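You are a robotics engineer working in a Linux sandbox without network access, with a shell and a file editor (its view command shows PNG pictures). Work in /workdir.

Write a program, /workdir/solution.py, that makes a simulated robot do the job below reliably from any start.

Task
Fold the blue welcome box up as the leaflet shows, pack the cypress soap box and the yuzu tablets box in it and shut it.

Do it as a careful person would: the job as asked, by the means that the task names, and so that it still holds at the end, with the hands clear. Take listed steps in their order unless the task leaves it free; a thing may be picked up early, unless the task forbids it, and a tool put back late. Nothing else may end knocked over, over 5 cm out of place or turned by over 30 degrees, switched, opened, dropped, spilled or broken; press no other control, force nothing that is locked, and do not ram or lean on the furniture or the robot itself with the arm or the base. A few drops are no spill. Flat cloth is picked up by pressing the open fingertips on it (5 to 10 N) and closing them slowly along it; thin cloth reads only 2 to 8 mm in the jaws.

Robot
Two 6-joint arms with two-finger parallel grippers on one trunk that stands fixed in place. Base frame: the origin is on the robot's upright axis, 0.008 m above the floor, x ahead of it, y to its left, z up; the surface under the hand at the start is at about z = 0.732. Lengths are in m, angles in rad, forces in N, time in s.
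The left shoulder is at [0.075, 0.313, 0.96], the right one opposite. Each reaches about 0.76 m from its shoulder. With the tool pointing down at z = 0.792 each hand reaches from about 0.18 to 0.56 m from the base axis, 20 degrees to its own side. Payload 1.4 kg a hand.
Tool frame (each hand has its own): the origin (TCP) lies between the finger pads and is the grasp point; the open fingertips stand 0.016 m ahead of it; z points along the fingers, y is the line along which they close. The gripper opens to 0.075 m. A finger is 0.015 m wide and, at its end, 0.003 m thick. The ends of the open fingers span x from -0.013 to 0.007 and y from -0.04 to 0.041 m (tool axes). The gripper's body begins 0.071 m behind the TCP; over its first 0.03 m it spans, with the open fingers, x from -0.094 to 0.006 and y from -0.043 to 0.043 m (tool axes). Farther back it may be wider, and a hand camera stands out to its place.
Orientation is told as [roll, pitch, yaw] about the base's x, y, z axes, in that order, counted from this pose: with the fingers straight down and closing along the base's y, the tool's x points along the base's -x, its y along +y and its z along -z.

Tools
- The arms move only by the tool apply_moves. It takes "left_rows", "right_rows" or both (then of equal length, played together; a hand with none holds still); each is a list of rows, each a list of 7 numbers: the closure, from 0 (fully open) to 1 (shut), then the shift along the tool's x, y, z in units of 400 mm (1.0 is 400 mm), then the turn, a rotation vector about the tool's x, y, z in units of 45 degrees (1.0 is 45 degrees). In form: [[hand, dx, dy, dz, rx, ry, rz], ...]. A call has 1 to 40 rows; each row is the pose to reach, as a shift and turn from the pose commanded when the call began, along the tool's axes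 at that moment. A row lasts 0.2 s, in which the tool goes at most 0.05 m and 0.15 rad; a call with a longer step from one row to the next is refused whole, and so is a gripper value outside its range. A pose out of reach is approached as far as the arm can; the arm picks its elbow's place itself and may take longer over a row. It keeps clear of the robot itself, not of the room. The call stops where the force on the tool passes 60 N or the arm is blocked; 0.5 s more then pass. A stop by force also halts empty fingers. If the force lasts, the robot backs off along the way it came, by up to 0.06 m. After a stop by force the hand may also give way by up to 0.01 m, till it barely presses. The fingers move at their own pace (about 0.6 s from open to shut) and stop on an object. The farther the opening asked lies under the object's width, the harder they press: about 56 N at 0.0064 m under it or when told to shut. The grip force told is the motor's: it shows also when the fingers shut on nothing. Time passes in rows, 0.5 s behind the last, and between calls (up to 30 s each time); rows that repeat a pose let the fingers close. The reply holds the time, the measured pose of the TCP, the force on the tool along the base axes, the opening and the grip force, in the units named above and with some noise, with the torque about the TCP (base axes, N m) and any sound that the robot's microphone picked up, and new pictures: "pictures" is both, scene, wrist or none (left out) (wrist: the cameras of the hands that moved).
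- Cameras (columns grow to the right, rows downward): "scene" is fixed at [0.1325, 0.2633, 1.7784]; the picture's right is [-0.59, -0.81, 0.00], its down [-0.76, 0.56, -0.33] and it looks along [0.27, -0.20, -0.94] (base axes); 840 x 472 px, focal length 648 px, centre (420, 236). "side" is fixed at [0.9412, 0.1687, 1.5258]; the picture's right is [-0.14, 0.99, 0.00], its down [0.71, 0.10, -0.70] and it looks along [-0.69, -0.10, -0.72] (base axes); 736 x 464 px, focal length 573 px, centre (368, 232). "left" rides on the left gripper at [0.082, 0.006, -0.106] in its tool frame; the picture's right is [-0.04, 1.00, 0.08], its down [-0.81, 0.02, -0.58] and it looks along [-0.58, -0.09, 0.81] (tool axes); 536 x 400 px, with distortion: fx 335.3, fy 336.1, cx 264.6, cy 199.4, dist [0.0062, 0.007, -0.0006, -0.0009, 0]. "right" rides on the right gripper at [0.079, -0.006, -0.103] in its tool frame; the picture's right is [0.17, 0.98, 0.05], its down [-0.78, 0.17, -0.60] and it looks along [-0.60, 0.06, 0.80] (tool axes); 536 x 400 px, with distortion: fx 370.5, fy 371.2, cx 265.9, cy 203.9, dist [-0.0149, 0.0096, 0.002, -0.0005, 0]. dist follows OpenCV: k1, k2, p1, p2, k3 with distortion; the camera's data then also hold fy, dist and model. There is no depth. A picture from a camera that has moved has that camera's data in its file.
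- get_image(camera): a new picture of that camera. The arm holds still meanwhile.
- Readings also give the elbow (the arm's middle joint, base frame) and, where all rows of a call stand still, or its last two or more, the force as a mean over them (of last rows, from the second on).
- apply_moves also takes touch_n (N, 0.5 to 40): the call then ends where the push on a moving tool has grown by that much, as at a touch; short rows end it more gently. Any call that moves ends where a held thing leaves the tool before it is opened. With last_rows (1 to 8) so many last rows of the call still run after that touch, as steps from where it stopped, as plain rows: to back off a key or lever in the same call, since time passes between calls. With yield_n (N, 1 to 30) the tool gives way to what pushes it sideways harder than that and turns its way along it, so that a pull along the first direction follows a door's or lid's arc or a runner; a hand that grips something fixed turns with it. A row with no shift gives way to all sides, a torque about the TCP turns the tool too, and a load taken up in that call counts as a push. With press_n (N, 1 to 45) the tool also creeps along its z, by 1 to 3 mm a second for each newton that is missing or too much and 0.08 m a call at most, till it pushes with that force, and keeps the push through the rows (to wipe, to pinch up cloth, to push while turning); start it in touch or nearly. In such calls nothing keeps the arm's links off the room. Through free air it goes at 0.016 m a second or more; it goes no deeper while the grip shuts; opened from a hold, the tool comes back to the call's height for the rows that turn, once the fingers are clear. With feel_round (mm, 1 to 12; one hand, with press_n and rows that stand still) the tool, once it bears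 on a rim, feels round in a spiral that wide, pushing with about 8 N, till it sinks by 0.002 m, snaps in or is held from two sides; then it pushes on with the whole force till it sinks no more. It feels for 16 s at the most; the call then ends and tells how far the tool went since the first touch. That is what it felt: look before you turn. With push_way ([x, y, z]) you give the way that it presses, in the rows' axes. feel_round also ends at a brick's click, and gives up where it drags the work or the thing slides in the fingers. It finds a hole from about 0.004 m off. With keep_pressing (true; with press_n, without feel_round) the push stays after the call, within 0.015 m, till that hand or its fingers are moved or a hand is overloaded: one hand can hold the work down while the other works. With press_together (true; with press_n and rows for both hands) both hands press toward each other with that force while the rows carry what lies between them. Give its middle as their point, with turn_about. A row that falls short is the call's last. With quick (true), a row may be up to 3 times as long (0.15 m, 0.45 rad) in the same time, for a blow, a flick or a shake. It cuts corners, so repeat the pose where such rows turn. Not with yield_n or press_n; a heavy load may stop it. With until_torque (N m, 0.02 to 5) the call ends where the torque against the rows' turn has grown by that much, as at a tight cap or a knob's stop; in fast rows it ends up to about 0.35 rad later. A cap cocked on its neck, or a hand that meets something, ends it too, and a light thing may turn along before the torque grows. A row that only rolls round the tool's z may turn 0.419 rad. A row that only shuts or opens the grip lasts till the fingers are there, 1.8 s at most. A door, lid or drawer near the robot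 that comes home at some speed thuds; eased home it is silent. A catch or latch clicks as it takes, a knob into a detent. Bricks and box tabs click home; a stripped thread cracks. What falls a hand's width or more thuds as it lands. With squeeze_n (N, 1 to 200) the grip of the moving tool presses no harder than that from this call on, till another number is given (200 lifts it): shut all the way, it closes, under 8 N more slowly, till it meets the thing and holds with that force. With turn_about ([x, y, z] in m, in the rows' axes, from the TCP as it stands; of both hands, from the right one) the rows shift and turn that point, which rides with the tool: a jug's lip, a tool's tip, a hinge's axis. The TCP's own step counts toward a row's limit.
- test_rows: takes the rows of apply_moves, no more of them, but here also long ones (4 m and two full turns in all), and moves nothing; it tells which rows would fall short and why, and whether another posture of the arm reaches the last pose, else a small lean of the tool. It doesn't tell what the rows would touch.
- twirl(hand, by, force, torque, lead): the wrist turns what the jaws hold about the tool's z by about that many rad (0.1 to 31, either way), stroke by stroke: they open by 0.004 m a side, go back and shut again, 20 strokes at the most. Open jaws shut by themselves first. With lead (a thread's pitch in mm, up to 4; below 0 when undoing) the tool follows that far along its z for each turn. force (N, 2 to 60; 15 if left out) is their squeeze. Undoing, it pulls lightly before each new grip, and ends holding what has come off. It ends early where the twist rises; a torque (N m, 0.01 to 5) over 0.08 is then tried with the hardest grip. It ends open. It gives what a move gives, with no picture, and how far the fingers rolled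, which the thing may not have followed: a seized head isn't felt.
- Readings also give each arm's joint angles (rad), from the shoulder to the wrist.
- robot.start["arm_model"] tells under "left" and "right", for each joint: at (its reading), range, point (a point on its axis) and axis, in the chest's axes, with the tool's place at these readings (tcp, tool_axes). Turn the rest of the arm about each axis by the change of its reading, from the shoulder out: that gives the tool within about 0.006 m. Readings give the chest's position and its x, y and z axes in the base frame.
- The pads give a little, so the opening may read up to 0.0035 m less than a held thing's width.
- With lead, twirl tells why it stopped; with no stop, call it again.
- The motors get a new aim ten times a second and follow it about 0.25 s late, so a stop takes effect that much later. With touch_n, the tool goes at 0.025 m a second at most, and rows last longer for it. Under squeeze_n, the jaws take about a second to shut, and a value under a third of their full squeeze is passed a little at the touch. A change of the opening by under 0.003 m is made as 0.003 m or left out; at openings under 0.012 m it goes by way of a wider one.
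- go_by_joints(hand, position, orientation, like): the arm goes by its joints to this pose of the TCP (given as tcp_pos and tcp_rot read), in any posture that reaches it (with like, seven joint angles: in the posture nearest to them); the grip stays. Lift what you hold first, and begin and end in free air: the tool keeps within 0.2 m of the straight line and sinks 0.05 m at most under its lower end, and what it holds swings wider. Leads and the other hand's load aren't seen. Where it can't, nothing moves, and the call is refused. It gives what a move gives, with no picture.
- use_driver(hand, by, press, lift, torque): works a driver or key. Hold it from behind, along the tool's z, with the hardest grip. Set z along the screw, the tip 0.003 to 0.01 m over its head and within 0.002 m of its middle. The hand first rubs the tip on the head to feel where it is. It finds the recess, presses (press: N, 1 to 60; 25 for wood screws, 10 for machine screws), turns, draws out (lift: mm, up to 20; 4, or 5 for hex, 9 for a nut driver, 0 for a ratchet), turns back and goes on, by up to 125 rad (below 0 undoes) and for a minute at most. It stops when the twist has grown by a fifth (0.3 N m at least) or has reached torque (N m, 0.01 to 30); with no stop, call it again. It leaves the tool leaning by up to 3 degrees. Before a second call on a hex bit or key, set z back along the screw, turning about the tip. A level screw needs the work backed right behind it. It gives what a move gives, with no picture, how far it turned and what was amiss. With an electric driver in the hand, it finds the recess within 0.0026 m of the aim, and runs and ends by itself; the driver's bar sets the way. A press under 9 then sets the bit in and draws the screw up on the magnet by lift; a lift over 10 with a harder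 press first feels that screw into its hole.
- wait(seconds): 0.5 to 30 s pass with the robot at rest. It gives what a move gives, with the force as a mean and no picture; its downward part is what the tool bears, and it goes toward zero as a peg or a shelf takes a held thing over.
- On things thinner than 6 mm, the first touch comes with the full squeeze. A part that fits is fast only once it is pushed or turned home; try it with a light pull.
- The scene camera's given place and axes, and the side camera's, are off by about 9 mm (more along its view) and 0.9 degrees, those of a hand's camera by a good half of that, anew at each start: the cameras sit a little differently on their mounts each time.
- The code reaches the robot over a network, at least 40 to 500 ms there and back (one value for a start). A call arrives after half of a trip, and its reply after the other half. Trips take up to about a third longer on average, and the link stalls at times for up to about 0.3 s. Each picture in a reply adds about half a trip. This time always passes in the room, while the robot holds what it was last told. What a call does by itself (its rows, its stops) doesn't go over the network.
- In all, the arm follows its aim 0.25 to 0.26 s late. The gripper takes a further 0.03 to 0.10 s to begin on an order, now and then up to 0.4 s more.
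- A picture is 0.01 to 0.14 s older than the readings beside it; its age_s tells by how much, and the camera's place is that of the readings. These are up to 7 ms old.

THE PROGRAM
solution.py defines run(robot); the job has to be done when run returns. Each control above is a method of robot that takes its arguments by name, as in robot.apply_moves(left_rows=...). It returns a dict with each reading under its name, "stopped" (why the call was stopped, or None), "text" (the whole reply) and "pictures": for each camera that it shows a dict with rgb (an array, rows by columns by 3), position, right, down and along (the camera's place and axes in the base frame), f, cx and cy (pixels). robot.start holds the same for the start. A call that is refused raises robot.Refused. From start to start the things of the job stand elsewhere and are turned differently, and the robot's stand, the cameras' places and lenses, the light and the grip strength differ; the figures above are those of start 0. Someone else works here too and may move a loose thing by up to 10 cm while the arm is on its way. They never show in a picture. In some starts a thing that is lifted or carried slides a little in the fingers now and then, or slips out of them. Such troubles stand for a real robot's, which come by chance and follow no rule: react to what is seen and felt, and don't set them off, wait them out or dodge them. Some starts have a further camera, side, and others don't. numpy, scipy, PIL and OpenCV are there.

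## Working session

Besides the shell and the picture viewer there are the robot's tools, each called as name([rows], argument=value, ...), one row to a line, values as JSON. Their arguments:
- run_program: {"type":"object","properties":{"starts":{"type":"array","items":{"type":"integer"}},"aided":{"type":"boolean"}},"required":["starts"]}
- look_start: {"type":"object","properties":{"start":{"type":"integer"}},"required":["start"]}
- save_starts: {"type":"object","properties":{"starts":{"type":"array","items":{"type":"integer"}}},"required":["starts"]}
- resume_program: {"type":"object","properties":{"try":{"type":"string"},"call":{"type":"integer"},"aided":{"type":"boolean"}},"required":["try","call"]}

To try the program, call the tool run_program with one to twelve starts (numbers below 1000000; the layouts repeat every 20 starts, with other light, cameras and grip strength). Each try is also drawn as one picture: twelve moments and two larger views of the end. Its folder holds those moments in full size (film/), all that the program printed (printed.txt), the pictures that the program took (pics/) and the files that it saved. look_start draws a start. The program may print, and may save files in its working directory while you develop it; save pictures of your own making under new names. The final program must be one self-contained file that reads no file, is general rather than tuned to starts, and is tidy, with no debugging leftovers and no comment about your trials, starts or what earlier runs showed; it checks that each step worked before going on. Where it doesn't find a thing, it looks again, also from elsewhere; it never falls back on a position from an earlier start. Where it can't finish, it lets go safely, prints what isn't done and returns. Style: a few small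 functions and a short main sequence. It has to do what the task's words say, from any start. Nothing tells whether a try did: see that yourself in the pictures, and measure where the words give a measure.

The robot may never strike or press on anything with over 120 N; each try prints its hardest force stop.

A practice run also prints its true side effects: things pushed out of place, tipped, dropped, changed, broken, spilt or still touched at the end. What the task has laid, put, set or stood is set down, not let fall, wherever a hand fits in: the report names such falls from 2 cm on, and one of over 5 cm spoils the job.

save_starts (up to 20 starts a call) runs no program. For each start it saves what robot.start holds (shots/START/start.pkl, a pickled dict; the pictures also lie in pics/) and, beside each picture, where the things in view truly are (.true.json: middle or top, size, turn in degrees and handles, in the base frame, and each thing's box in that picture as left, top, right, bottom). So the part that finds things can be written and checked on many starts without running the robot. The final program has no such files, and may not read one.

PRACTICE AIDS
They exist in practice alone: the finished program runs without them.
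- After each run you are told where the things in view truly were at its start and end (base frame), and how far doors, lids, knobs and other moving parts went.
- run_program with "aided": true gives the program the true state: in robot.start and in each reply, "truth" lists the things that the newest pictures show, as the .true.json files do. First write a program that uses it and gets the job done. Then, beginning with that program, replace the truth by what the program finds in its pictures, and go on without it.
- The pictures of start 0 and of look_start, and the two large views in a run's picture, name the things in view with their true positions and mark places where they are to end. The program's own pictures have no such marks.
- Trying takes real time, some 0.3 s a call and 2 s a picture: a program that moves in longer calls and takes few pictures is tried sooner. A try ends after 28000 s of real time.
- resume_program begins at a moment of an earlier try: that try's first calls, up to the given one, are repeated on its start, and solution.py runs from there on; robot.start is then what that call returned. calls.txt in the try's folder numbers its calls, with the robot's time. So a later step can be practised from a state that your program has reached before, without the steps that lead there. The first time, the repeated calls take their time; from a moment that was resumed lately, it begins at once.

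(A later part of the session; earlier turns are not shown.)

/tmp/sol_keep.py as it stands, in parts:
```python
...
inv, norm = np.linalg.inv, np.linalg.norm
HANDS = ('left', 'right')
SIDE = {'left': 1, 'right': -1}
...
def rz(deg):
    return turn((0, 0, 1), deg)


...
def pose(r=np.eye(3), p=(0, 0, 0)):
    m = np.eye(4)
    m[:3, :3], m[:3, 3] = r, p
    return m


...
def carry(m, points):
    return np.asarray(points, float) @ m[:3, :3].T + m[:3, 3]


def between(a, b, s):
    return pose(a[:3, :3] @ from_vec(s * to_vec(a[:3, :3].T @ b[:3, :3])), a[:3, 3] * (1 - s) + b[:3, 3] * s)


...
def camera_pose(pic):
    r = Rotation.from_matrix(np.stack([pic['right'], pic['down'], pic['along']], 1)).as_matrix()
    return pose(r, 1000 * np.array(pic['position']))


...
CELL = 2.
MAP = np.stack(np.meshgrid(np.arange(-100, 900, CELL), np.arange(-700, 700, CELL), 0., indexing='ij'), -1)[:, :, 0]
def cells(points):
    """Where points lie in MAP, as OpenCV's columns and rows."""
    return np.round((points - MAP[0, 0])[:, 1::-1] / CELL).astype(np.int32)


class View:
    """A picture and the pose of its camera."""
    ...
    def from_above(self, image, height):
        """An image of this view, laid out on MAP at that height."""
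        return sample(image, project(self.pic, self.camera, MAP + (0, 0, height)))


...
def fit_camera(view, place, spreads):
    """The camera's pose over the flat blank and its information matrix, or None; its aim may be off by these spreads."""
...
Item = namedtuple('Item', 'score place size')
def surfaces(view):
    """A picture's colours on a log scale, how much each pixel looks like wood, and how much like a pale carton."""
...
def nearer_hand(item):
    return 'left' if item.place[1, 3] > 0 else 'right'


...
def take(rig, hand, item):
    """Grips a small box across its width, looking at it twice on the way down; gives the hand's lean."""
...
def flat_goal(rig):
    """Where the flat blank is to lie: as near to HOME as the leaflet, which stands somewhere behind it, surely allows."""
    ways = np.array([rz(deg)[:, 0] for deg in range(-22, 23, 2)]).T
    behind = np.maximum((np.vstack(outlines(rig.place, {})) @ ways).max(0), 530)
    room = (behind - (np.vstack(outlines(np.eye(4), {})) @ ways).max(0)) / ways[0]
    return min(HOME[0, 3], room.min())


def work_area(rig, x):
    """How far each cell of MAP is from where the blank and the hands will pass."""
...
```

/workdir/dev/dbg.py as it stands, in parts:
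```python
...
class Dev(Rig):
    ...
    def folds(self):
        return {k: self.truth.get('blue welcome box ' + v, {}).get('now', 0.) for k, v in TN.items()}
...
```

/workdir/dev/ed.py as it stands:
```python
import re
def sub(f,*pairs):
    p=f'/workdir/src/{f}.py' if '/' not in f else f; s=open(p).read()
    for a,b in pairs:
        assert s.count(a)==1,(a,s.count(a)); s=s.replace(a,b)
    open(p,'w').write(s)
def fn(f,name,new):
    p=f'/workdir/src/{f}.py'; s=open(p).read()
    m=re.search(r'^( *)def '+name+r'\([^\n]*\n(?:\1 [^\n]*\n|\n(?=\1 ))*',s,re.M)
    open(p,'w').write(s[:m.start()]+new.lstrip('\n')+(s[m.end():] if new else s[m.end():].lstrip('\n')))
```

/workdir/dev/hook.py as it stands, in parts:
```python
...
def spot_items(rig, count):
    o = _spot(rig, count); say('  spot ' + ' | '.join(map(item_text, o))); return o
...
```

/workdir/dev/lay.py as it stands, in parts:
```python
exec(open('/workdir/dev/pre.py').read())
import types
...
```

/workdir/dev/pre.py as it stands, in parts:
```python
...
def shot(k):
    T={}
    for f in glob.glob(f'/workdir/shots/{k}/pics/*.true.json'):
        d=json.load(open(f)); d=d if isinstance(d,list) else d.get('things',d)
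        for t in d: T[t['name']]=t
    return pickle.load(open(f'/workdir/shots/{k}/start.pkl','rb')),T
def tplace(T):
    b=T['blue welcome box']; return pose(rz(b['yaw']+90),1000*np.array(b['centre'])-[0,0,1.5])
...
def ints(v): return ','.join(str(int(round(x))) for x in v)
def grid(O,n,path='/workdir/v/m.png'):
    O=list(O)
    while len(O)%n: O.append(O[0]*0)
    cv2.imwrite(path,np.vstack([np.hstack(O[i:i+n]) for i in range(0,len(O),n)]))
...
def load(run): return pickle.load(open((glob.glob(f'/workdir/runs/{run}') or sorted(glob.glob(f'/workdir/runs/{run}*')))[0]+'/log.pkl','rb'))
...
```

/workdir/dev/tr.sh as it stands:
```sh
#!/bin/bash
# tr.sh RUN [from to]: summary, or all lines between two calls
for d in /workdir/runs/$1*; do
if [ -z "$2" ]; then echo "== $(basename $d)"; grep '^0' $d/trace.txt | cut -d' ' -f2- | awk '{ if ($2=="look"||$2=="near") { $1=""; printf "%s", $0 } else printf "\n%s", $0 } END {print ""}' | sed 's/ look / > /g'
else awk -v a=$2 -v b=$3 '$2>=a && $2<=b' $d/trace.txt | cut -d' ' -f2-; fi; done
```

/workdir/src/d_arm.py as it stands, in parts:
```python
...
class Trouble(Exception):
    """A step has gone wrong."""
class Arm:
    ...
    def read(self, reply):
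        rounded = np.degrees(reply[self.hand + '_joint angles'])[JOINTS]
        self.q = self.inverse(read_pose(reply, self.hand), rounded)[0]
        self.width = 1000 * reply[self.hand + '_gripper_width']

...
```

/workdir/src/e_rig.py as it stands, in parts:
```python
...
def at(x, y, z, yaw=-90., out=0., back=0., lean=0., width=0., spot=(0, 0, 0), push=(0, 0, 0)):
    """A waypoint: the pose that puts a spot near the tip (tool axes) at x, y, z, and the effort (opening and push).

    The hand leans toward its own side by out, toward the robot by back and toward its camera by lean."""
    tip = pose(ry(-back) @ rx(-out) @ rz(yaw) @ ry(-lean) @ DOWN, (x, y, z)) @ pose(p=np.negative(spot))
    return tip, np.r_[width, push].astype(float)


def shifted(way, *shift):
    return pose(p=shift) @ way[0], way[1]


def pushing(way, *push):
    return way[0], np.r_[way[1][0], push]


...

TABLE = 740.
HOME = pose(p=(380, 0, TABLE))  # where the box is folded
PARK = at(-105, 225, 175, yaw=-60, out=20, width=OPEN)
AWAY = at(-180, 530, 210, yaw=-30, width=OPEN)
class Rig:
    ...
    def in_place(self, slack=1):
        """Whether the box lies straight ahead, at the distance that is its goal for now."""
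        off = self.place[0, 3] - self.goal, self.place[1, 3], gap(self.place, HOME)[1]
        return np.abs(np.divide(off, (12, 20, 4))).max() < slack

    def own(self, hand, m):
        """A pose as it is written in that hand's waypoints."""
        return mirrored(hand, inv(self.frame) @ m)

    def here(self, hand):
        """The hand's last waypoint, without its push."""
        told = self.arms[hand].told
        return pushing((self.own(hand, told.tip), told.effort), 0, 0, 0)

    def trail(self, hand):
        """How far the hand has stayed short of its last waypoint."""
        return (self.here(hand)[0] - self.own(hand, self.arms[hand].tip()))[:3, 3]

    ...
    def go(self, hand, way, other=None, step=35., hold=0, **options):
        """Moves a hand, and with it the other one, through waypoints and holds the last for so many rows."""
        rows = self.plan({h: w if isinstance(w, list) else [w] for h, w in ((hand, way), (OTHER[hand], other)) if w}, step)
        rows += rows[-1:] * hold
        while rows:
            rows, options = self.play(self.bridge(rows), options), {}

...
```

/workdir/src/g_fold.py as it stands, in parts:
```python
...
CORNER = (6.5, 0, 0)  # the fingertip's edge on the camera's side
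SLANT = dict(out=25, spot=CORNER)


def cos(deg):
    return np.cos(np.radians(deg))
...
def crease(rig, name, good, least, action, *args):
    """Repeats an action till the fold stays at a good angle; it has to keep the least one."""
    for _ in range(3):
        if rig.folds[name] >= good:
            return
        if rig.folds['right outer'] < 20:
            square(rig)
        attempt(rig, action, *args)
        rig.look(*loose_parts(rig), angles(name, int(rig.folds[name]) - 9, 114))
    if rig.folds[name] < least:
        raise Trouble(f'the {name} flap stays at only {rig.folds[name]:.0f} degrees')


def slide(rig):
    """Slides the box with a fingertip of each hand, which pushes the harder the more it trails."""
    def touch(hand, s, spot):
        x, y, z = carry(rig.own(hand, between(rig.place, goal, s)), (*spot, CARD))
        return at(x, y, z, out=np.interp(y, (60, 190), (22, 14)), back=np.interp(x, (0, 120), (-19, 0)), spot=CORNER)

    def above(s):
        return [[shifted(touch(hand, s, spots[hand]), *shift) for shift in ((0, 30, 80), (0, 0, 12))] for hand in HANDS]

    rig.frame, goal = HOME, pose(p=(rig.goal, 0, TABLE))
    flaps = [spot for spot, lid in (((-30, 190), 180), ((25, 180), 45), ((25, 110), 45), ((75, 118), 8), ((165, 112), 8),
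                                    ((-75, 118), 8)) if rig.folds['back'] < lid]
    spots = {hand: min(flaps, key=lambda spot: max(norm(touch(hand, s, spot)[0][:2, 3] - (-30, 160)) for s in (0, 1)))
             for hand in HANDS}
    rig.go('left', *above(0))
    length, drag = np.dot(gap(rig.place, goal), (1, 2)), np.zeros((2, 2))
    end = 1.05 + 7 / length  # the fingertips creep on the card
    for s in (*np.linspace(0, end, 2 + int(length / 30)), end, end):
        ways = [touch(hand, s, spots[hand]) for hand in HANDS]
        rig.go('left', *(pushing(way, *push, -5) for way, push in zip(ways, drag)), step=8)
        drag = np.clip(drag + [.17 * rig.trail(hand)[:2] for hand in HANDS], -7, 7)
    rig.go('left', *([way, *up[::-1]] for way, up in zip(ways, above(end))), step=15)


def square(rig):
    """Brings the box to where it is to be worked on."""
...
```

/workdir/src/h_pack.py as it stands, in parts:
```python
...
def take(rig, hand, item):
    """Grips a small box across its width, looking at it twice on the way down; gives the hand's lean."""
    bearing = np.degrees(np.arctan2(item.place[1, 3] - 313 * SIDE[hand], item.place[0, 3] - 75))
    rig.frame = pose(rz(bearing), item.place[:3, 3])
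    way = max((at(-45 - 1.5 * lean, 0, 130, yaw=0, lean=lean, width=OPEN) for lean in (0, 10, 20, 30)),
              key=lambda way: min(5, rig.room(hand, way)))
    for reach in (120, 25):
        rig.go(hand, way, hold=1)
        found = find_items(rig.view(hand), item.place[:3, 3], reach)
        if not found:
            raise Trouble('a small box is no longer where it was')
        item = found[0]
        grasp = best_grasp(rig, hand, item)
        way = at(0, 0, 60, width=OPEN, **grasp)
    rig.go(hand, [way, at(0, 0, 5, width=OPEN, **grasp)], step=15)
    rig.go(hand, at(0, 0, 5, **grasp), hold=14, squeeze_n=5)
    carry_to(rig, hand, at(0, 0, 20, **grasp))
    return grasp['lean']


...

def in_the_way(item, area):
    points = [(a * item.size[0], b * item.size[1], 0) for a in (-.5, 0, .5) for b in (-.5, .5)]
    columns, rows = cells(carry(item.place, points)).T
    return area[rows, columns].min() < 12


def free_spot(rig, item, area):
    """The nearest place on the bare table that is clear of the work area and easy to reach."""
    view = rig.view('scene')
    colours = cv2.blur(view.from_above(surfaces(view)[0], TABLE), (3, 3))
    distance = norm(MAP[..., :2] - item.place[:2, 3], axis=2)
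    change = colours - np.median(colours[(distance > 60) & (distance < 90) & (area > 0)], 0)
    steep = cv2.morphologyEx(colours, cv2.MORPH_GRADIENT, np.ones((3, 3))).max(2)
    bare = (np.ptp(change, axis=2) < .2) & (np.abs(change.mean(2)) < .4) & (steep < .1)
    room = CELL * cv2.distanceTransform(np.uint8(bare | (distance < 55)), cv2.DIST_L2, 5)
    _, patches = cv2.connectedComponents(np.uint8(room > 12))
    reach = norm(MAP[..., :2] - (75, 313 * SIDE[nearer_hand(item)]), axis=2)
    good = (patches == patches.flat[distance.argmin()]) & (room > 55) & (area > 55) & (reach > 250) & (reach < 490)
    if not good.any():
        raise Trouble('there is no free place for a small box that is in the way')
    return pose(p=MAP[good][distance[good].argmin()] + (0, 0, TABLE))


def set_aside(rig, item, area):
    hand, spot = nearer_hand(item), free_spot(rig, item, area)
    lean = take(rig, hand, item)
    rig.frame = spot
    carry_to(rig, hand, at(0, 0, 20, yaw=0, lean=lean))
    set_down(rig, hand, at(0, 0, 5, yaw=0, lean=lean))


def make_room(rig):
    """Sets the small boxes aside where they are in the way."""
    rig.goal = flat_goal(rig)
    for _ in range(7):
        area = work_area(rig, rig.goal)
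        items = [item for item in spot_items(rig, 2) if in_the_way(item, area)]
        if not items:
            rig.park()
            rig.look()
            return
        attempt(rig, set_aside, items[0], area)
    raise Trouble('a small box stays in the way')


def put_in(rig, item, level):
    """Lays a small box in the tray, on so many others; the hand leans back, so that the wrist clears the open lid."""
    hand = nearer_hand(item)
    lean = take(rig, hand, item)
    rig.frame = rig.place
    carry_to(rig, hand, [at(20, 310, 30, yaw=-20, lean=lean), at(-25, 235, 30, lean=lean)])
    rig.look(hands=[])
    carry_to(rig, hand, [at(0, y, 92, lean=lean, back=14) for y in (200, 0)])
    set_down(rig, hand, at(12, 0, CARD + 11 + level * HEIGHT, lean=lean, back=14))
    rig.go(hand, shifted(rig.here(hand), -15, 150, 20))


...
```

```bash
cd /workdir; cat dev/hook.py | head -150; dev/tr.sh 061_start4 | sed -n 1,6p | cut -c1-260; dev/tr.sh 061_start4 | grep -n slide | head -8 | cut -c1-260
```

```text
# ================================================================ DEV HOOK
import pickle, time, glob, sys, os, traceback
np.set_printoptions(precision=1, suppress=True, linewidth=200)
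TN = {'front': 'front wall', 'back': 'back wall', 'lid': 'lid', 'tuck': 'tuck flap'}
for _h in HANDS:
    TN.update({f'{_h} {a}': f'{_h} {b}' for a, b in (('front ear', 'front ear'), ('back ear', 'back ear'), ('outer', 'outer wall'), ('top', 'wall top'), ('inner', 'inner wall'), ('wing', 'lid wing'))})
KNOWN = ('time', 'left_', 'right_', 'left joints', 'right joints', 'chest', 'taken', 'stops so far')
def ints(v): return ','.join(str(int(round(x))) for x in v)
def short(k): return ''.join(w[0] for w in k.split()) if ' ' in k else k
def xyw(m): return np.r_[m[:2, 3], to_vec(m[:3, :3])[2]]
class D:
    log, truth, n, W, rig, shown, lines, states, t0 = [], {}, 0, None, None, {}, [], {}, time.time()
def say(s, level=0):
    D.lines.append((level, D.n, s))
    with open('trace.txt', 'a') as f: f.write(f"{level} {D.n} {s}\n")
def where():
    f = sys._getframe(); o = []
    while f:
        if f.f_code.co_name not in ('where', 'note', 'call', 'play', 'go', 'view', 'run', 'attempt', 'dev_attempt', 'dev_play', 'dev_look', '<listcomp>', '<genexpr>', '<dictcomp>', 'carry_to'):
            return f'{f.f_code.co_name}+{f.f_lineno - f.f_code.co_firstlineno}'
        f = f.f_back
def tfolds(): return {'floor': D.truth.get('blue welcome box', {}).get('tilt', 0), **{k: D.truth.get('blue welcome box ' + v, {}).get('now', 0.) for k, v in TN.items()}}
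def tpose(name, deg=0):
    t = D.truth.get(name)
    if t is None: return None
    m = pose(rz(t['yaw'] + deg), (*1000 * np.array(t['centre'][:2]), TABLE))
    return m if D.W is None else D.W @ m
def tbox(): return tpose('blue welcome box', 90)
class Proxy:
    def __init__(self, robot): self._r, self.start, self.Refused = robot, robot.start, robot.Refused; self.note(robot.start)
    def note(self, reply):
        for t in reply.get('truth') or []: D.truth[t['name']] = t
        for l in reply['text'].split('\n'):
            if not l.startswith(KNOWN): say(f"! {where()} {l.replace('out of reach, approached as far as the arm can', '')[:140]}", int('left the tool' in l))
    def __getattr__(self, k):
        def call(**a):
            if k == 'apply_moves' and any(where().startswith(p) for p in PICS): a['pictures'] = 'both'
            r = getattr(self._r, k)(**a); D.n += 1; self.note(r); D.reply = r
            return r
        return call
def record(rig, kind, **k):
    D.log.append(dict(kind=kind, n=D.n, tag=where(), frame=rig.frame, place=rig.place, folds=dict(rig.folds), tbox=tbox(), tfolds=tfolds(), items={n: (tpose(n), D.truth[n]) for n in D.truth if n.endswith(('soap box', 'tablets box'))},
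                      qs={h: a.q for h, a in rig.arms.items()}, ws={h: a.width for h, a in rig.arms.items()}, **k))
_play, _view, _look, _attempt, _spot, _find, _fb = Rig.play, Rig.view, Rig.look, attempt, spot_items, find_items, find_blank
def dev_play(rig, rows, options):
    last = rows[:40][-1]
    try: return _play(rig, rows, options)
    finally:
        record(rig, 'move')
        for c, p in (D.reply.get('pictures') or {}).items():
            if c != 'side': record(rig, 'pic', cam=c, pic=p, camera=rig.scene if c == 'scene' else rig.arms[c].camera(p))
        f = tfolds(); ch = {k: v for k, v in f.items() if abs(v - D.shown.get(k, 0)) > 1.5}; D.shown.update(ch)
        e = ' '.join(f"{h[0]} {ints(rig.own(h, a.tip())[:3, 3])} e{ints((rig.own(h, a.tip()) - rig.own(h, last[h].tip))[:3, 3])}" + (f" w{a.width:.0f}" if abs(a.width - last[h].effort[0]) > 2 else '') for h, a in rig.arms.items() if h in last)
        b = xyw(inv(rig.place) @ tbox()) if D.truth and D.W is not None else [0]
        say(f"{where()} {' '.join(f'{short(k)}={v:.0f}' for k, v in ch.items())}|{'box ' + ints(b) if max(map(abs, b)) > 2.5 else ''}| {e}" + ''.join(f' {f[k] if k in f else D.reply[k]:.1f}' for k in FINE), 1)
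def dev_view(rig, camera):
    v = _view(rig, camera); record(rig, 'pic', cam=camera, pic=v.pic, camera=v.camera); D.log[-1]['tag'] = sys._getframe(1).f_code.co_name + ' ' + sys._getframe(2).f_code.co_name
    return v
def dev_look(rig, *choices, hands=HANDS):
    before = rig.place, dict(rig.folds); t = time.time()
    try: _look(rig, *choices, hands=hands)
    finally:
        record(rig, 'look', before=before, choices=choices, hands=hands); f = tfolds(); names = {k for c in choices for d in c for k in d} - {'floor'}
        if D.truth: say(f"  look {ints(xyw(rig.place))} e{ints(xyw(inv(tbox()) @ rig.place))} " + ' '.join(f'{short(k)}{f[k]:.0f}{v - f[k]:+.0f}' for k, v in rig.folds.items() if k in names or abs(v - f[k]) > (4 if ' ' not in k else 15) or abs(f[k] - D.lastf.get(k, 0)) > 4))
        else: say(f"  look {ints(xyw(rig.place))} " + ' '.join(f'{short(k)}{v:.0f}' for k, v in rig.folds.items() if k in names))
        D.lastf = f
D.lastf = {}
def snapshot(rig):
    D.states[D.n] = pickle.dumps(dict(time=D.reply.get('time'), step=D.step, W=D.W, truth=D.truth, rig={k: v for k, v in vars(rig).items() if k not in ('robot', 'arms')}, arms={h: dict(vars(a), told=tuple(a.told)) for h, a in rig.arms.items()}))
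def dev_attempt(rig, action, *args):
    if action.__name__ == STOP: raise SystemExit
    snapshot(rig); say(f"{action.__name__} {' '.join(str(a) for a in args if isinstance(a, (str, int)))}")
    def act(*a):
        try: action(*a)
        except Trouble as e: say(f'TROUBLE {e}'); raise
    o = _attempt(rig, act, *args)
    if ONCE: raise SystemExit
    if action.__name__ in ('put_in', 'set_aside', 'close_lid') and D.truth:
        say('  ' + ' '.join(f"{n[0]} {ints(xyw(inv(tbox()) @ tpose(n)))} z{1000 * (t['foot_top_z'][0] - D.truth['blue welcome box']['foot_top_z'][0]):.0f} t{t['tilt']}" for n, t in D.truth.items() if n.endswith(('soap box', 'tablets box'))))
    return o
def item_text(i):
    T = [tpose(n) for n in D.truth if n.endswith(('soap box', 'tablets box'))]
    e = min((xyw(inv(t) @ i.place) for t in T), key=lambda e: norm(e[:2])) if T else None
    return f"{i.score:.2f}@{ints(i.place[:2, 3])}" + (f" e{ints([*e[:2], (e[2] + 90) % 180 - 90])}" if e is not None and norm(e[:2]) < 40 else '')
def spot_items(rig, count):
    o = _spot(rig, count); say('  spot ' + ' | '.join(map(item_text, o))); return o
def find_items(view, centre, reach, *a):
    o = _find(view, centre, reach, *a)
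    if reach < 200: say('  near ' + ' | '.join(map(item_text, o[:2])))
    return o
_contents = contents
def contents(rig):
    o = _contents(rig); say('  near c' + ints(100 * o)); return o
def find_blank(rig):
    _fb(rig); say(f'blank {ints(xyw(rig.place))}')
Rig.play, Rig.view, Rig.look, attempt = dev_play, dev_view, dev_look, dev_attempt
def run(robot):
    first = 0
    try:
        if 'arm_model' in robot.start and not RESUME: rig = Rig(Proxy(robot))
        else:
            S = pickle.load(open(glob.glob(f'/workdir/runs/{RESUME[0]}*')[0] + '/states.pkl', 'rb')); s = pickle.loads(S[RESUME[1]])
            rig = Rig.__new__(Rig); rig.goal = 380.; vars(rig).update(s['rig']); rig.arms = {}; D.W, D.truth, D.n, first = s['W'], s['truth'], RESUME[1], s['step']; D.reply = robot.start; D.shown = tfolds()
            for h, v in s['arms'].items(): rig.arms[h] = Arm.__new__(Arm); vars(rig.arms[h]).update(v, told=Row(*v['told']))
            rig.robot = Proxy(robot); rig.folds.update(FIX)
        D.rig = rig
        for D.step in range(first, len(STEPS)):
            STEPS[D.step][1](rig)
            if D.step == 0:
                if D.truth: D.W = rig.place @ inv(tbox())
                say('cal ' + ' '.join(f'{ints(a.offsets)} m{ints(a.mount[:3, 3])}' for a in rig.arms.values()) + (f' W{ints(xyw(inv(HOME) @ D.W @ HOME))}' if D.truth else '')); snapshot(rig)
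        say('DONE')
    except Trouble as e: say(f'FAILED {e}')
    except SystemExit: say('STOP')
    except Exception: say('CRASH ' + traceback.format_exc()[-700:].replace('\n', ' // '))
    finally:
        print(D.lines[-1][2], round(time.time() - D.t0), 's')
        pickle.dump(D.states, open('states.pkl', 'wb'))
        pickle.dump(dict(log=D.log, arms={h: dict(vars(a), told=None) for h, a in D.rig.arms.items()}), open('log.pkl', 'wb'))
FIX, ONCE, FINE = {}, False, ()
== 061_start4

2 blank 324,-76,-20
55 cal 0,0,0,1,0,-7 m4,3,10 0,0,0,4,1,-1 m1,4,-4 W-9,7,1
59   spot 0.95@443,-419 e3,-1,0 | 0.93@551,285 e1,2,-2 > 300,-57,-20 e0,0,0
63 slide 
6:63 slide 
7:69 ! slide+19 stopped in row 4 (left hand): the force on the tool passed its limit at 60 N (the readings are from after the stop); the commanded pose is n
9:74 slide  > 298,-49,-18 e1,0,0 back-0-1
10:87 slide  > 297,-45,-17 e1,0,0 back-0-1
11:100 FAILED the box does not slide into place
```

```bash
cd /workdir; cat runs/061_start*/trace.txt | grep -E " (slide\+14|hold\+3|pry\+7|take\+13) " | grep -oE "e-?[0-9]+,-?[0-9]+,-?[0-9]+" | python3 -c "
import sys,numpy as np
a=np.array([list(map(int,l[1:].split(','))) for l in sys.stdin]); print(len(a),a.mean(0),a.std(0),np.percentile(a,[2,50,98],axis=0))"; grep -E "^1 .* slide" runs/061_start5/trace.txt | head -14 | cut -c1-150
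```

```text
87 [0.83908046 0.49425287 1.47126437] [1.45328453 1.50763241 1.85595705] [[-2.   -3.   -2.28]
 [ 1.    1.    1.  ]
 [ 4.    4.    6.28]]
1 81 slide+14 || l 3,138,19 e2,1,3 r -73,78,19 e0,3,2
1 82 slide+19 || l 0,140,4 e0,2,-1 r -73,79,6 e-1,4,0
1 83 slide+19 |box 0,-6,2| l -5,135,4 e4,4,-1 r -70,85,6 e-8,-2,1
1 84 slide+19 |box 4,-21,7| l -16,128,4 e4,4,0 r -56,97,6 e-4,0,1
1 85 slide+19 |box 7,-39,13| l -30,119,4 e1,2,0 r -44,108,5 e-1,1,0
1 86 slide+19 |box 9,-53,18| l -44,110,4 e0,2,-1 r -34,115,5 e0,0,1
1 87 slide+19 |box 9,-55,19| l -46,109,4 e-3,1,-1 r -33,116,5 e0,1,0
1 88 slide+19 |box 9,-55,19| l -46,109,4 e-2,1,-1 r -34,116,6 e0,0,1
1 89 slide+21 |box 9,-55,19| l -43,138,83 e0,0,-2 r -35,144,81 e-1,-1,-4
1 104 slide+14 || l -99,172,19 e1,0,3 r -93,178,18 e3,2,2
1 105 slide+19 || l -101,174,4 e0,2,0 r -96,177,5 e0,2,1
1 106 slide+19 |box 12,2,-1| l -85,175,4 e-13,3,0 r -83,178,5 e-14,3,1
1 107 slide+19 |box 49,2,-1| l -44,175,4 e-1,1,-1 r -44,176,5 e-3,1,0
1 108 slide+19 |box 77,2,-1| l -14,173,4 e0,-1,0 r -13,173,5 e1,0,0
```

```bash
cd /workdir; cat > /tmp/e.py <<'E'
exec(open('/workdir/dev/ed.py').read())
fn('g_fold','slide','''def slide(rig):
    """Pushes the box by its edges; the fingertips are eased off the table after each step, since they would jam on it."""
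    def edge_point(hand, edge, s, away=0.):
        return carry(rig.own(hand, between(rig.place, goal, s)), edge[0] + away * edge[1])

    def touch(hand, s, away=0.):
        x, y, z = edge_point(hand, edges[hand], s, away)
        reach = norm(HOME[:2, 3] + (x, y) - SHOULDER)
        return at(x, y, z, back=np.interp(reach, (430, 660), (-15, 40)), **SLANT)

    def pulled(hand, edge):
        start, outside, end = (edge_point(hand, edge, *step) for step in ((0, 0), (0, 1), (1, 0)))
        return (end - start) @ (outside - start)

    rig.frame, goal, lifts = HOME, pose(p=(rig.goal, 0, TABLE)), dict.fromkeys(HANDS, 2.)
    edges = {hand: min(NOTCH if rig.folds['back'] < 8 else FLAP_EDGES, key=lambda e: pulled(hand, e)) for hand in HANDS}
    length = max(norm(edge_point(hand, edge, 1) - edge_point(hand, edge, 0)) for hand, edge in edges.items())
    rig.go('left', *([shifted(touch(hand, 0, 16), *up) for up in ((0, 30, 80), (0, 0, 12), (0, 0, 2))] for hand in HANDS))
    for step in [(0, 8)] + [(s, 0) for s in np.linspace(0, 1 + 3 / length, 2 + int(length / 9))]:
        rig.go('left', *([*[pushing(rig.here(hand), 0, 0, -4)] * 2, pushing(touch(hand, *step), 0, 0, -3),
                          shifted(touch(hand, *step), 0, 0, lifts[hand])] for hand in HANDS))
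        for hand in HANDS:
            lifts[hand] = np.clip(lifts[hand] + (norm(rig.trail(hand)[:2]) - 5) / 4, 0, 12)
    rig.go('left', *([shifted(touch(hand, 1, 5), *up) for up in ((0, 0, 8), (0, 10, 30), (0, 30, 80))] for hand in HANDS))
''')
sub('g_fold',("SLANT = dict(out=25, spot=CORNER)\n","""SLANT = dict(out=25, spot=CORNER)
NOTCH = np.array([[(111.5, 98, 0), (.3, 1, 0)]])  # where a fingertip can push the blank, and the way out from there
FLAP_EDGES = np.array([[(-49, 200, 0), (-1, 0, 0)], [(49, 200, 0), (1, 0, 0)], [(15, 221, 0), (0, 1, 0)]])
"""),("""    for _ in range(3):
        if rig.in_place():""","""    for _ in range(4):
        if rig.in_place():"""))
sub('e_rig',("TABLE = 740.\n","TABLE = 740.\nSHOULDER = np.array([75., 313.])\n"))
sub('h_pack',("""    bearing = np.degrees(np.arctan2(item.place[1, 3] - 313 * SIDE[hand], item.place[0, 3] - 75))
    rig.frame = pose(rz(bearing), item.place[:3, 3])
""","""    x, y = item.place[:2, 3] - SHOULDER * (1, SIDE[hand])
    rig.frame = pose(rz(np.degrees(np.arctan2(y, x))), item.place[:3, 3])
"""),
("""def in_the_way(item, area):""","""def in_the_way(item, area, margin):"""),("area[rows, columns].min() < 12","area[rows, columns].min() < margin"),
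("""    for _ in range(7):
        area = work_area(rig, rig.goal)
        items = [item for item in spot_items(rig, 2) if in_the_way(item, area)]""","""    area = work_area(rig, rig.goal)
    for margin in range(13, 0, -2):
        items = [item for item in spot_items(rig, 2) if in_the_way(item, area, margin)]"""))
fn('h_pack','free_spot','''def bare_table(rig, distance, area):
    """How far each cell of MAP is from the table's rim and from other things, as seen from a small box at that distance."""
    view = rig.view('scene')
    colours = cv2.blur(view.from_above(surfaces(view)[0], TABLE), (3, 3))
    change = colours - np.median(colours[(distance > 60) & (distance < 90) & (area > 0)], 0)
    steep = cv2.morphologyEx(colours, cv2.MORPH_GRADIENT, np.ones((3, 3))).max(2)
    odd = ((np.ptp(change, axis=2) > .2) | (np.abs(change.mean(2)) > .4) | (steep > .1)) & (distance > 62)
    _, marks, sizes, _ = cv2.connectedComponentsWithStats(np.uint8(odd))
    room = CELL * cv2.distanceTransform(np.uint8(~odd | (sizes[marks, cv2.CC_STAT_AREA] < 150)), cv2.DIST_L2, 5)
    _, patches = cv2.connectedComponents(np.uint8(room > 12))
    return room * (patches == patches.flat[distance.argmin()])


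def free_spot(rig, item, area):
    """A place near a small box that is clear of everything and of the work area, and easy to reach."""
    distance = norm(MAP[..., :2] - item.place[:2, 3], axis=2)
    reach = norm(MAP[..., :2] - SHOULDER * (1, SIDE[nearer_hand(item)]), axis=2)
    clearance = cv2.erode(np.minimum(bare_table(rig, distance, area), area), np.ones(np.int32(item.size / CELL)))
    merit = np.minimum(clearance, 30) - 100 * (clearance < 12) - distance / 20 - np.maximum(np.abs(reach - 370) - 110, 0) / 4
    if merit.max() < -20:
        raise Trouble('there is no free place for a small box that is in the way')
    return pose(p=MAP.reshape(-1, 3)[merit.argmax()] + (0, 0, TABLE))
''')
E
python3 /tmp/e.py && cat > dev/fs.py <<'E'
# free spot test on logged runs or shots: fs.py RUN|k ..
exec(open('/workdir/dev/pre.py').read())
import sys,types
def fs_image(v,rig,item,area,name):
    rig.view=lambda c:v
    try: o=free_spot(rig,item,area)
    except Trouble: o=None
    room=bare_table(rig,norm(MAP[...,:2]-item.place[:2,3],axis=2),area)
    im=v.from_above(v.pic['rgb'][...,::-1].copy(),TABLE).astype(np.uint8).copy(); im=(255*(im/255.)**.7).astype(np.uint8)
    for m,c in ((area<1,(255,0,0)),(room>0,(0,0,255))):
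        cv2.drawContours(im,cv2.findContours(np.uint8(m),cv2.RETR_LIST,cv2.CHAIN_APPROX_NONE)[0],-1,c,1)
    if o is not None: cv2.polylines(im,[cells(carry(o,[(a*item.size[0]/2,b*item.size[1]/2,0) for a,b in((1,1),(1,-1),(-1,-1),(-1,1))]))],True,(0,255,0),2)
    c=int(cells(item.place[None,:3,3])[0][0]); c=int(np.clip(c+40*np.sign(item.place[1,3]),150,550))
    im=im[130:430,c-150:c+150][::-1,::-1].copy(); cv2.putText(im,name+(' '+ints(o[:2,3]) if o is not None else ' NONE'),(5,20),0,.6,(255,255,255),2); return im
O=[]
for r in sys.argv[1:]:
    if '_' in r:
        L=load(r); e=[e for e in L['log'] if e['kind']=='pic' and e['tag'].startswith(('free_spot','bare_table'))][0]
        p,v,items=e['place'],View(e['pic'],e['camera']),[Item(1,m,1000*np.array(t['size'][:2])) for m,t in e['items'].values()]
    else:
        s,T=shot(int(r)); p=tplace(T); dz=TABLE-p[2,3]; p[2,3]=TABLE
        v=View(s['pictures']['scene'],pose(p=(0,0,dz))@camera_pose(s['pictures']['scene'])); f=fit_camera(v,p,[1,2])
        if f: v=View(v.pic,p@f[0])
        items=[Item(1,pose(rz(t['yaw']),1000*np.array(t['centre'])),1000*np.array(t['size'][:2])) for n,t in T.items() if n.endswith(('soap box','tablets box'))]
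    rig=types.SimpleNamespace(place=p); area=work_area(rig,flat_goal(rig))
    O+=[fs_image(v,rig,i,area,r.replace('start','')) for i in items if in_the_way(i,area,13)]
grid(O,5)
E
ls runs | grep -E "^05[35]" | tr '\n' ' '; python3 dev/fs.py 061_start5 061_start6 061_start7 061_start10 061_start14 055_start0 055_start2 055_start3 11 31 15 35 26 30 22
```

```text
053_start0 053_start1 053_start2 053_start3 055_start0 055_start1 055_start2 055_start3 
```

View /workdir/v/m.png

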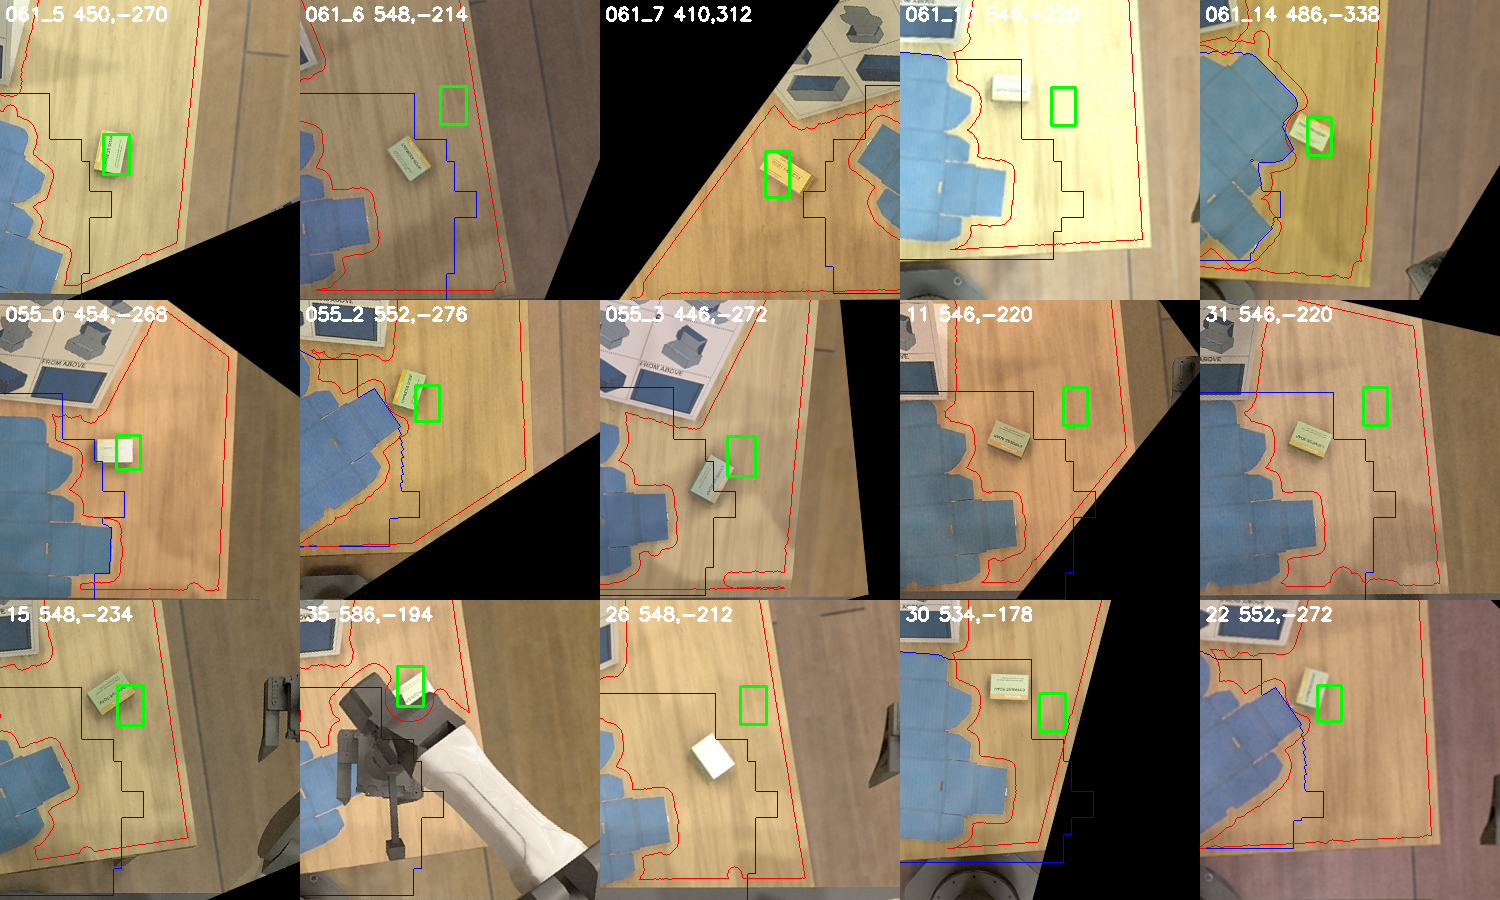

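```bash
cd /workdir; cat > /tmp/e.py <<'E'
exec(open('/workdir/dev/ed.py').read())
fn('h_pack','bare_table','''def bare_table(view, distance):
    """How far each cell of MAP is from the table's rim and from other things than the small box at that distance."""
    colours, wood = (cv2.blur(view.from_above(m, TABLE), (3, 3)) for m in surfaces(view)[:2])
    ring = (distance > 60) & (distance < 90)
    change = colours - np.average(colours[ring], 0, wood[ring] + 1e-6)
    steep = cv2.morphologyEx(colours, cv2.MORPH_GRADIENT, np.ones((3, 3))).max(2)
    odd = ((np.ptp(change, axis=2) > .2) | (np.abs(change.mean(2)) > .4) | (steep > .1) | ~colours.any(2)) & (distance > 62)
    _, marks, sizes, _ = cv2.connectedComponentsWithStats(np.uint8(odd))
    room = CELL * cv2.distanceTransform(np.uint8(~odd | (sizes[marks, cv2.CC_STAT_AREA] < 150)), cv2.DIST_L2, 5)
    _, patches = cv2.connectedComponents(np.uint8(room > 12))
    return room * (patches == patches.flat[distance.argmin()])
''')
fn('h_pack','free_spot','''def free_spot(rig, hand, item, area):
    """A place near a small box that is clear of everything and of the work area, and easy to reach."""
    distance, reach = (norm(MAP[..., :2] - p, axis=2) for p in (item.place[:2, 3], SHOULDER * (1, SIDE[hand])))
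    room = np.maximum(*(bare_table(rig.view(camera), distance) for camera in ('scene', hand)))
    clearance = cv2.erode(np.minimum(room, area), np.ones(np.int32(item.size / CELL)))
    merit = np.minimum(clearance, 30) - 100 * (clearance < 12) - distance / 20 - np.maximum(np.abs(reach - 370) - 110, 0) / 4
    if merit.max() < -20:
        raise Trouble('there is no free place for a small box that is in the way')
    return pose(p=MAP.reshape(-1, 3)[merit.argmax()] + (0, 0, TABLE))
''')
sub('h_pack',("""    hand, spot = nearer_hand(item), free_spot(rig, item, area)
    lean = take(rig, hand, item)
""","""    hand = nearer_hand(item)
    spot, lean = free_spot(rig, hand, item, area), take(rig, hand, item)
"""))
E
python3 /tmp/e.py; python3 - <<'E'
s=open('/workdir/dev/fs.py').read()
s=s.replace("rig.view=lambda c:v","hand=nearer_hand(item); rig.view=lambda c:v[c]; vv=v; v=v[os.environ.get('CAM') and hand or 'scene']; rig.view=lambda c:vv[c]")
s=s.replace("free_spot(rig,item,area)","free_spot(rig,hand,item,area)").replace("bare_table(rig,norm(MAP[...,:2]-item.place[:2,3],axis=2),area)","bare_table(v,norm(MAP[...,:2]-item.place[:2,3],axis=2))")
s=s.replace("p,v,items=e['place'],View(e['pic'],e['camera']),","p,v,items=e['place'],{x['cam']:View(x['pic'],x['camera']) for x in L['log'] if x['kind']=='pic' and x['n']<=e['n']},")
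s=s.replace("        items=[Item","        v={c:v for c in ('scene',*HANDS)}\n        items=[Item")
open('/workdir/dev/fs.py','w').write(s)
E
CAM=1 python3 dev/fs.py 061_start5 061_start6 061_start7 061_start10 061_start14; for r in 13 8 10; do dev/tr.sh 061_start$r | grep -E "slide|pry|fold_back|fold_front|press_wall|!" | cut -c1-170; done
```

```text
80 slide  > 261,-4,-1 e1,0,-1 back0-1
94 pry left 36 104 > 254,-5,0 e1,0,0 back16+0
104 slide  > 324,0,-1 e1,-1,0 back16-1
116 pry right -38 45
118 ! pry+8 right hand : row 7 (row 7: the arm would meet the robot's body; short by 0.009 m and 0.017 rad)
119 ! pry+9 right hand : row 1 (row 1: the arm would meet the robot's body; short by 0.017 m and 0.035 rad)
120 ! pry+10 stopped in row 8 (right hand): the force on the tool passed its limit at 60 N (the readings are from after the stop); the commanded pose is 
125 pry right -38 45 > 333,-3,1 e1,-1,0 front6-1 back14+0
135 pry right -38 45 > 342,-2,2 e0,0,0 front16-0 back16-1
146 fold_back left > 342,-2,2 e0,0,0 back77-1
157 slide  > 376,-3,-1 e1,0,0 back77-3 lfe0+1 lbe-1+0 rfe0-0 rbe-1+1
168 fold_front left > 377,-1,-2 e0,0,-1 front86-0 back75-1 lfe-7+2 lbe-1+1 rfe-7+1 rbe-1+1
185 press_wall left 1 > 377,-2,-2 e0,0,-1 front86-1 back84-0 lfe-7+1 lbe-2+1 rfe-7+1 rbe-2+1
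277 ! seat+5 heard: click > 378,6,-3 e1,-1,0 ro90+1 rt92-2 ri88+2
306 ! roll_side+21 heard: click > 375,-3,-1 e2,0,0 lbe89-4 lo90+1 lt85+5 li94-4
63 slide  > 304,2,0 e0,0,0 back-0-1
77 pry left 36 104 > 293,2,0 e0,-1,0 back14-1
87 slide  > 354,0,0 e1,0,0 back14-1
98 pry right -38 45 > 352,-11,0 e1,0,0 floor6-1 front10+1 back14-2
108 pry right -38 45 > 355,-11,1 e0,0,0 front20+1 back14-1
118 fold_back left > 355,-9,1 e0,0,0 floor0-0 back77-1
129 slide  > 385,0,0 e1,0,0 back77-2 lfe1+1 lbe-1-0 rfe0+1 rbe-1-1
139 fold_front left > 387,2,0 e1,0,0 front83-1 back75-0 lfe-1+1 lbe-1+0 rfe-1-1 rbe-1+1
156 press_wall left -1 > 389,4,-1 e0,0,0 front86-0 back75-0 lfe-6-0 lbe-1+1 rfe-6-0 rbe-1+1
172 press_wall left 1 > 390,7,-1 e0,0,0 front86-0 back81-1 lfe-6-1 lbe-1+1 rfe-6-0 rbe-1+0
188 press_wall left 1 > 389,9,-1 e0,0,-1 front86-0 back81-1 lfe-6-1 lbe-1+2 rfe-6-0 rbe-1+0
204 press_wall left 1 > 389,11,0 e0,0,0 front86-0 back82-1 lfe-6-1 lbe-1+2 rfe-6-0 rbe-1+1
240 slide  > 376,1,1 e0,1,0 front78+1 back74-1 rfe-6-0 rbe-1+0
297 ! roll_side+21 heard: click > 369,11,-1 e0,1,0 back88-0 rbe89-4 ro90+0 rt83+7 ri96-6
336 ! roll_side+21 heard: click > 359,-11,2 e0,-1,0 lbe89-6 lo90+1 lt82+8 li97-6
84 slide  > 347,2,0 e1,0,0 back-0-0
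98 pry left 36 104 > 342,2,0 e0,0,0 back17+2
108 slide  > 381,-1,1 e1,0,1 back17-2
119 pry right -38 45 > 385,0,3 e-1,-1,1 floor16-0 front15+0 back16-0
129 fold_back left > 386,1,2 e0,0,0 floor0-0 back78-1
140 fold_front left > 387,3,2 e2,0,0 front86+0 back77-1 lfe-9+0 lbe-1-0 rfe-9+1 rbe-1+0
157 press_wall left 1 > 387,4,2 e1,0,0 front86-0 back83-0 lfe-9-0 lbe-1+1 rfe-9+0 rbe-1+0
240 ! roll_side+21 heard: click > 369,19,-4 e1,-2,0 back88-0 rbe89-6 ro90+1 rt92-2 ri88+2
279 ! roll_side+21 heard: click > 357,2,0 e1,-2,0 lbe89-5 lo90+1 lt87+3 li92-1
```

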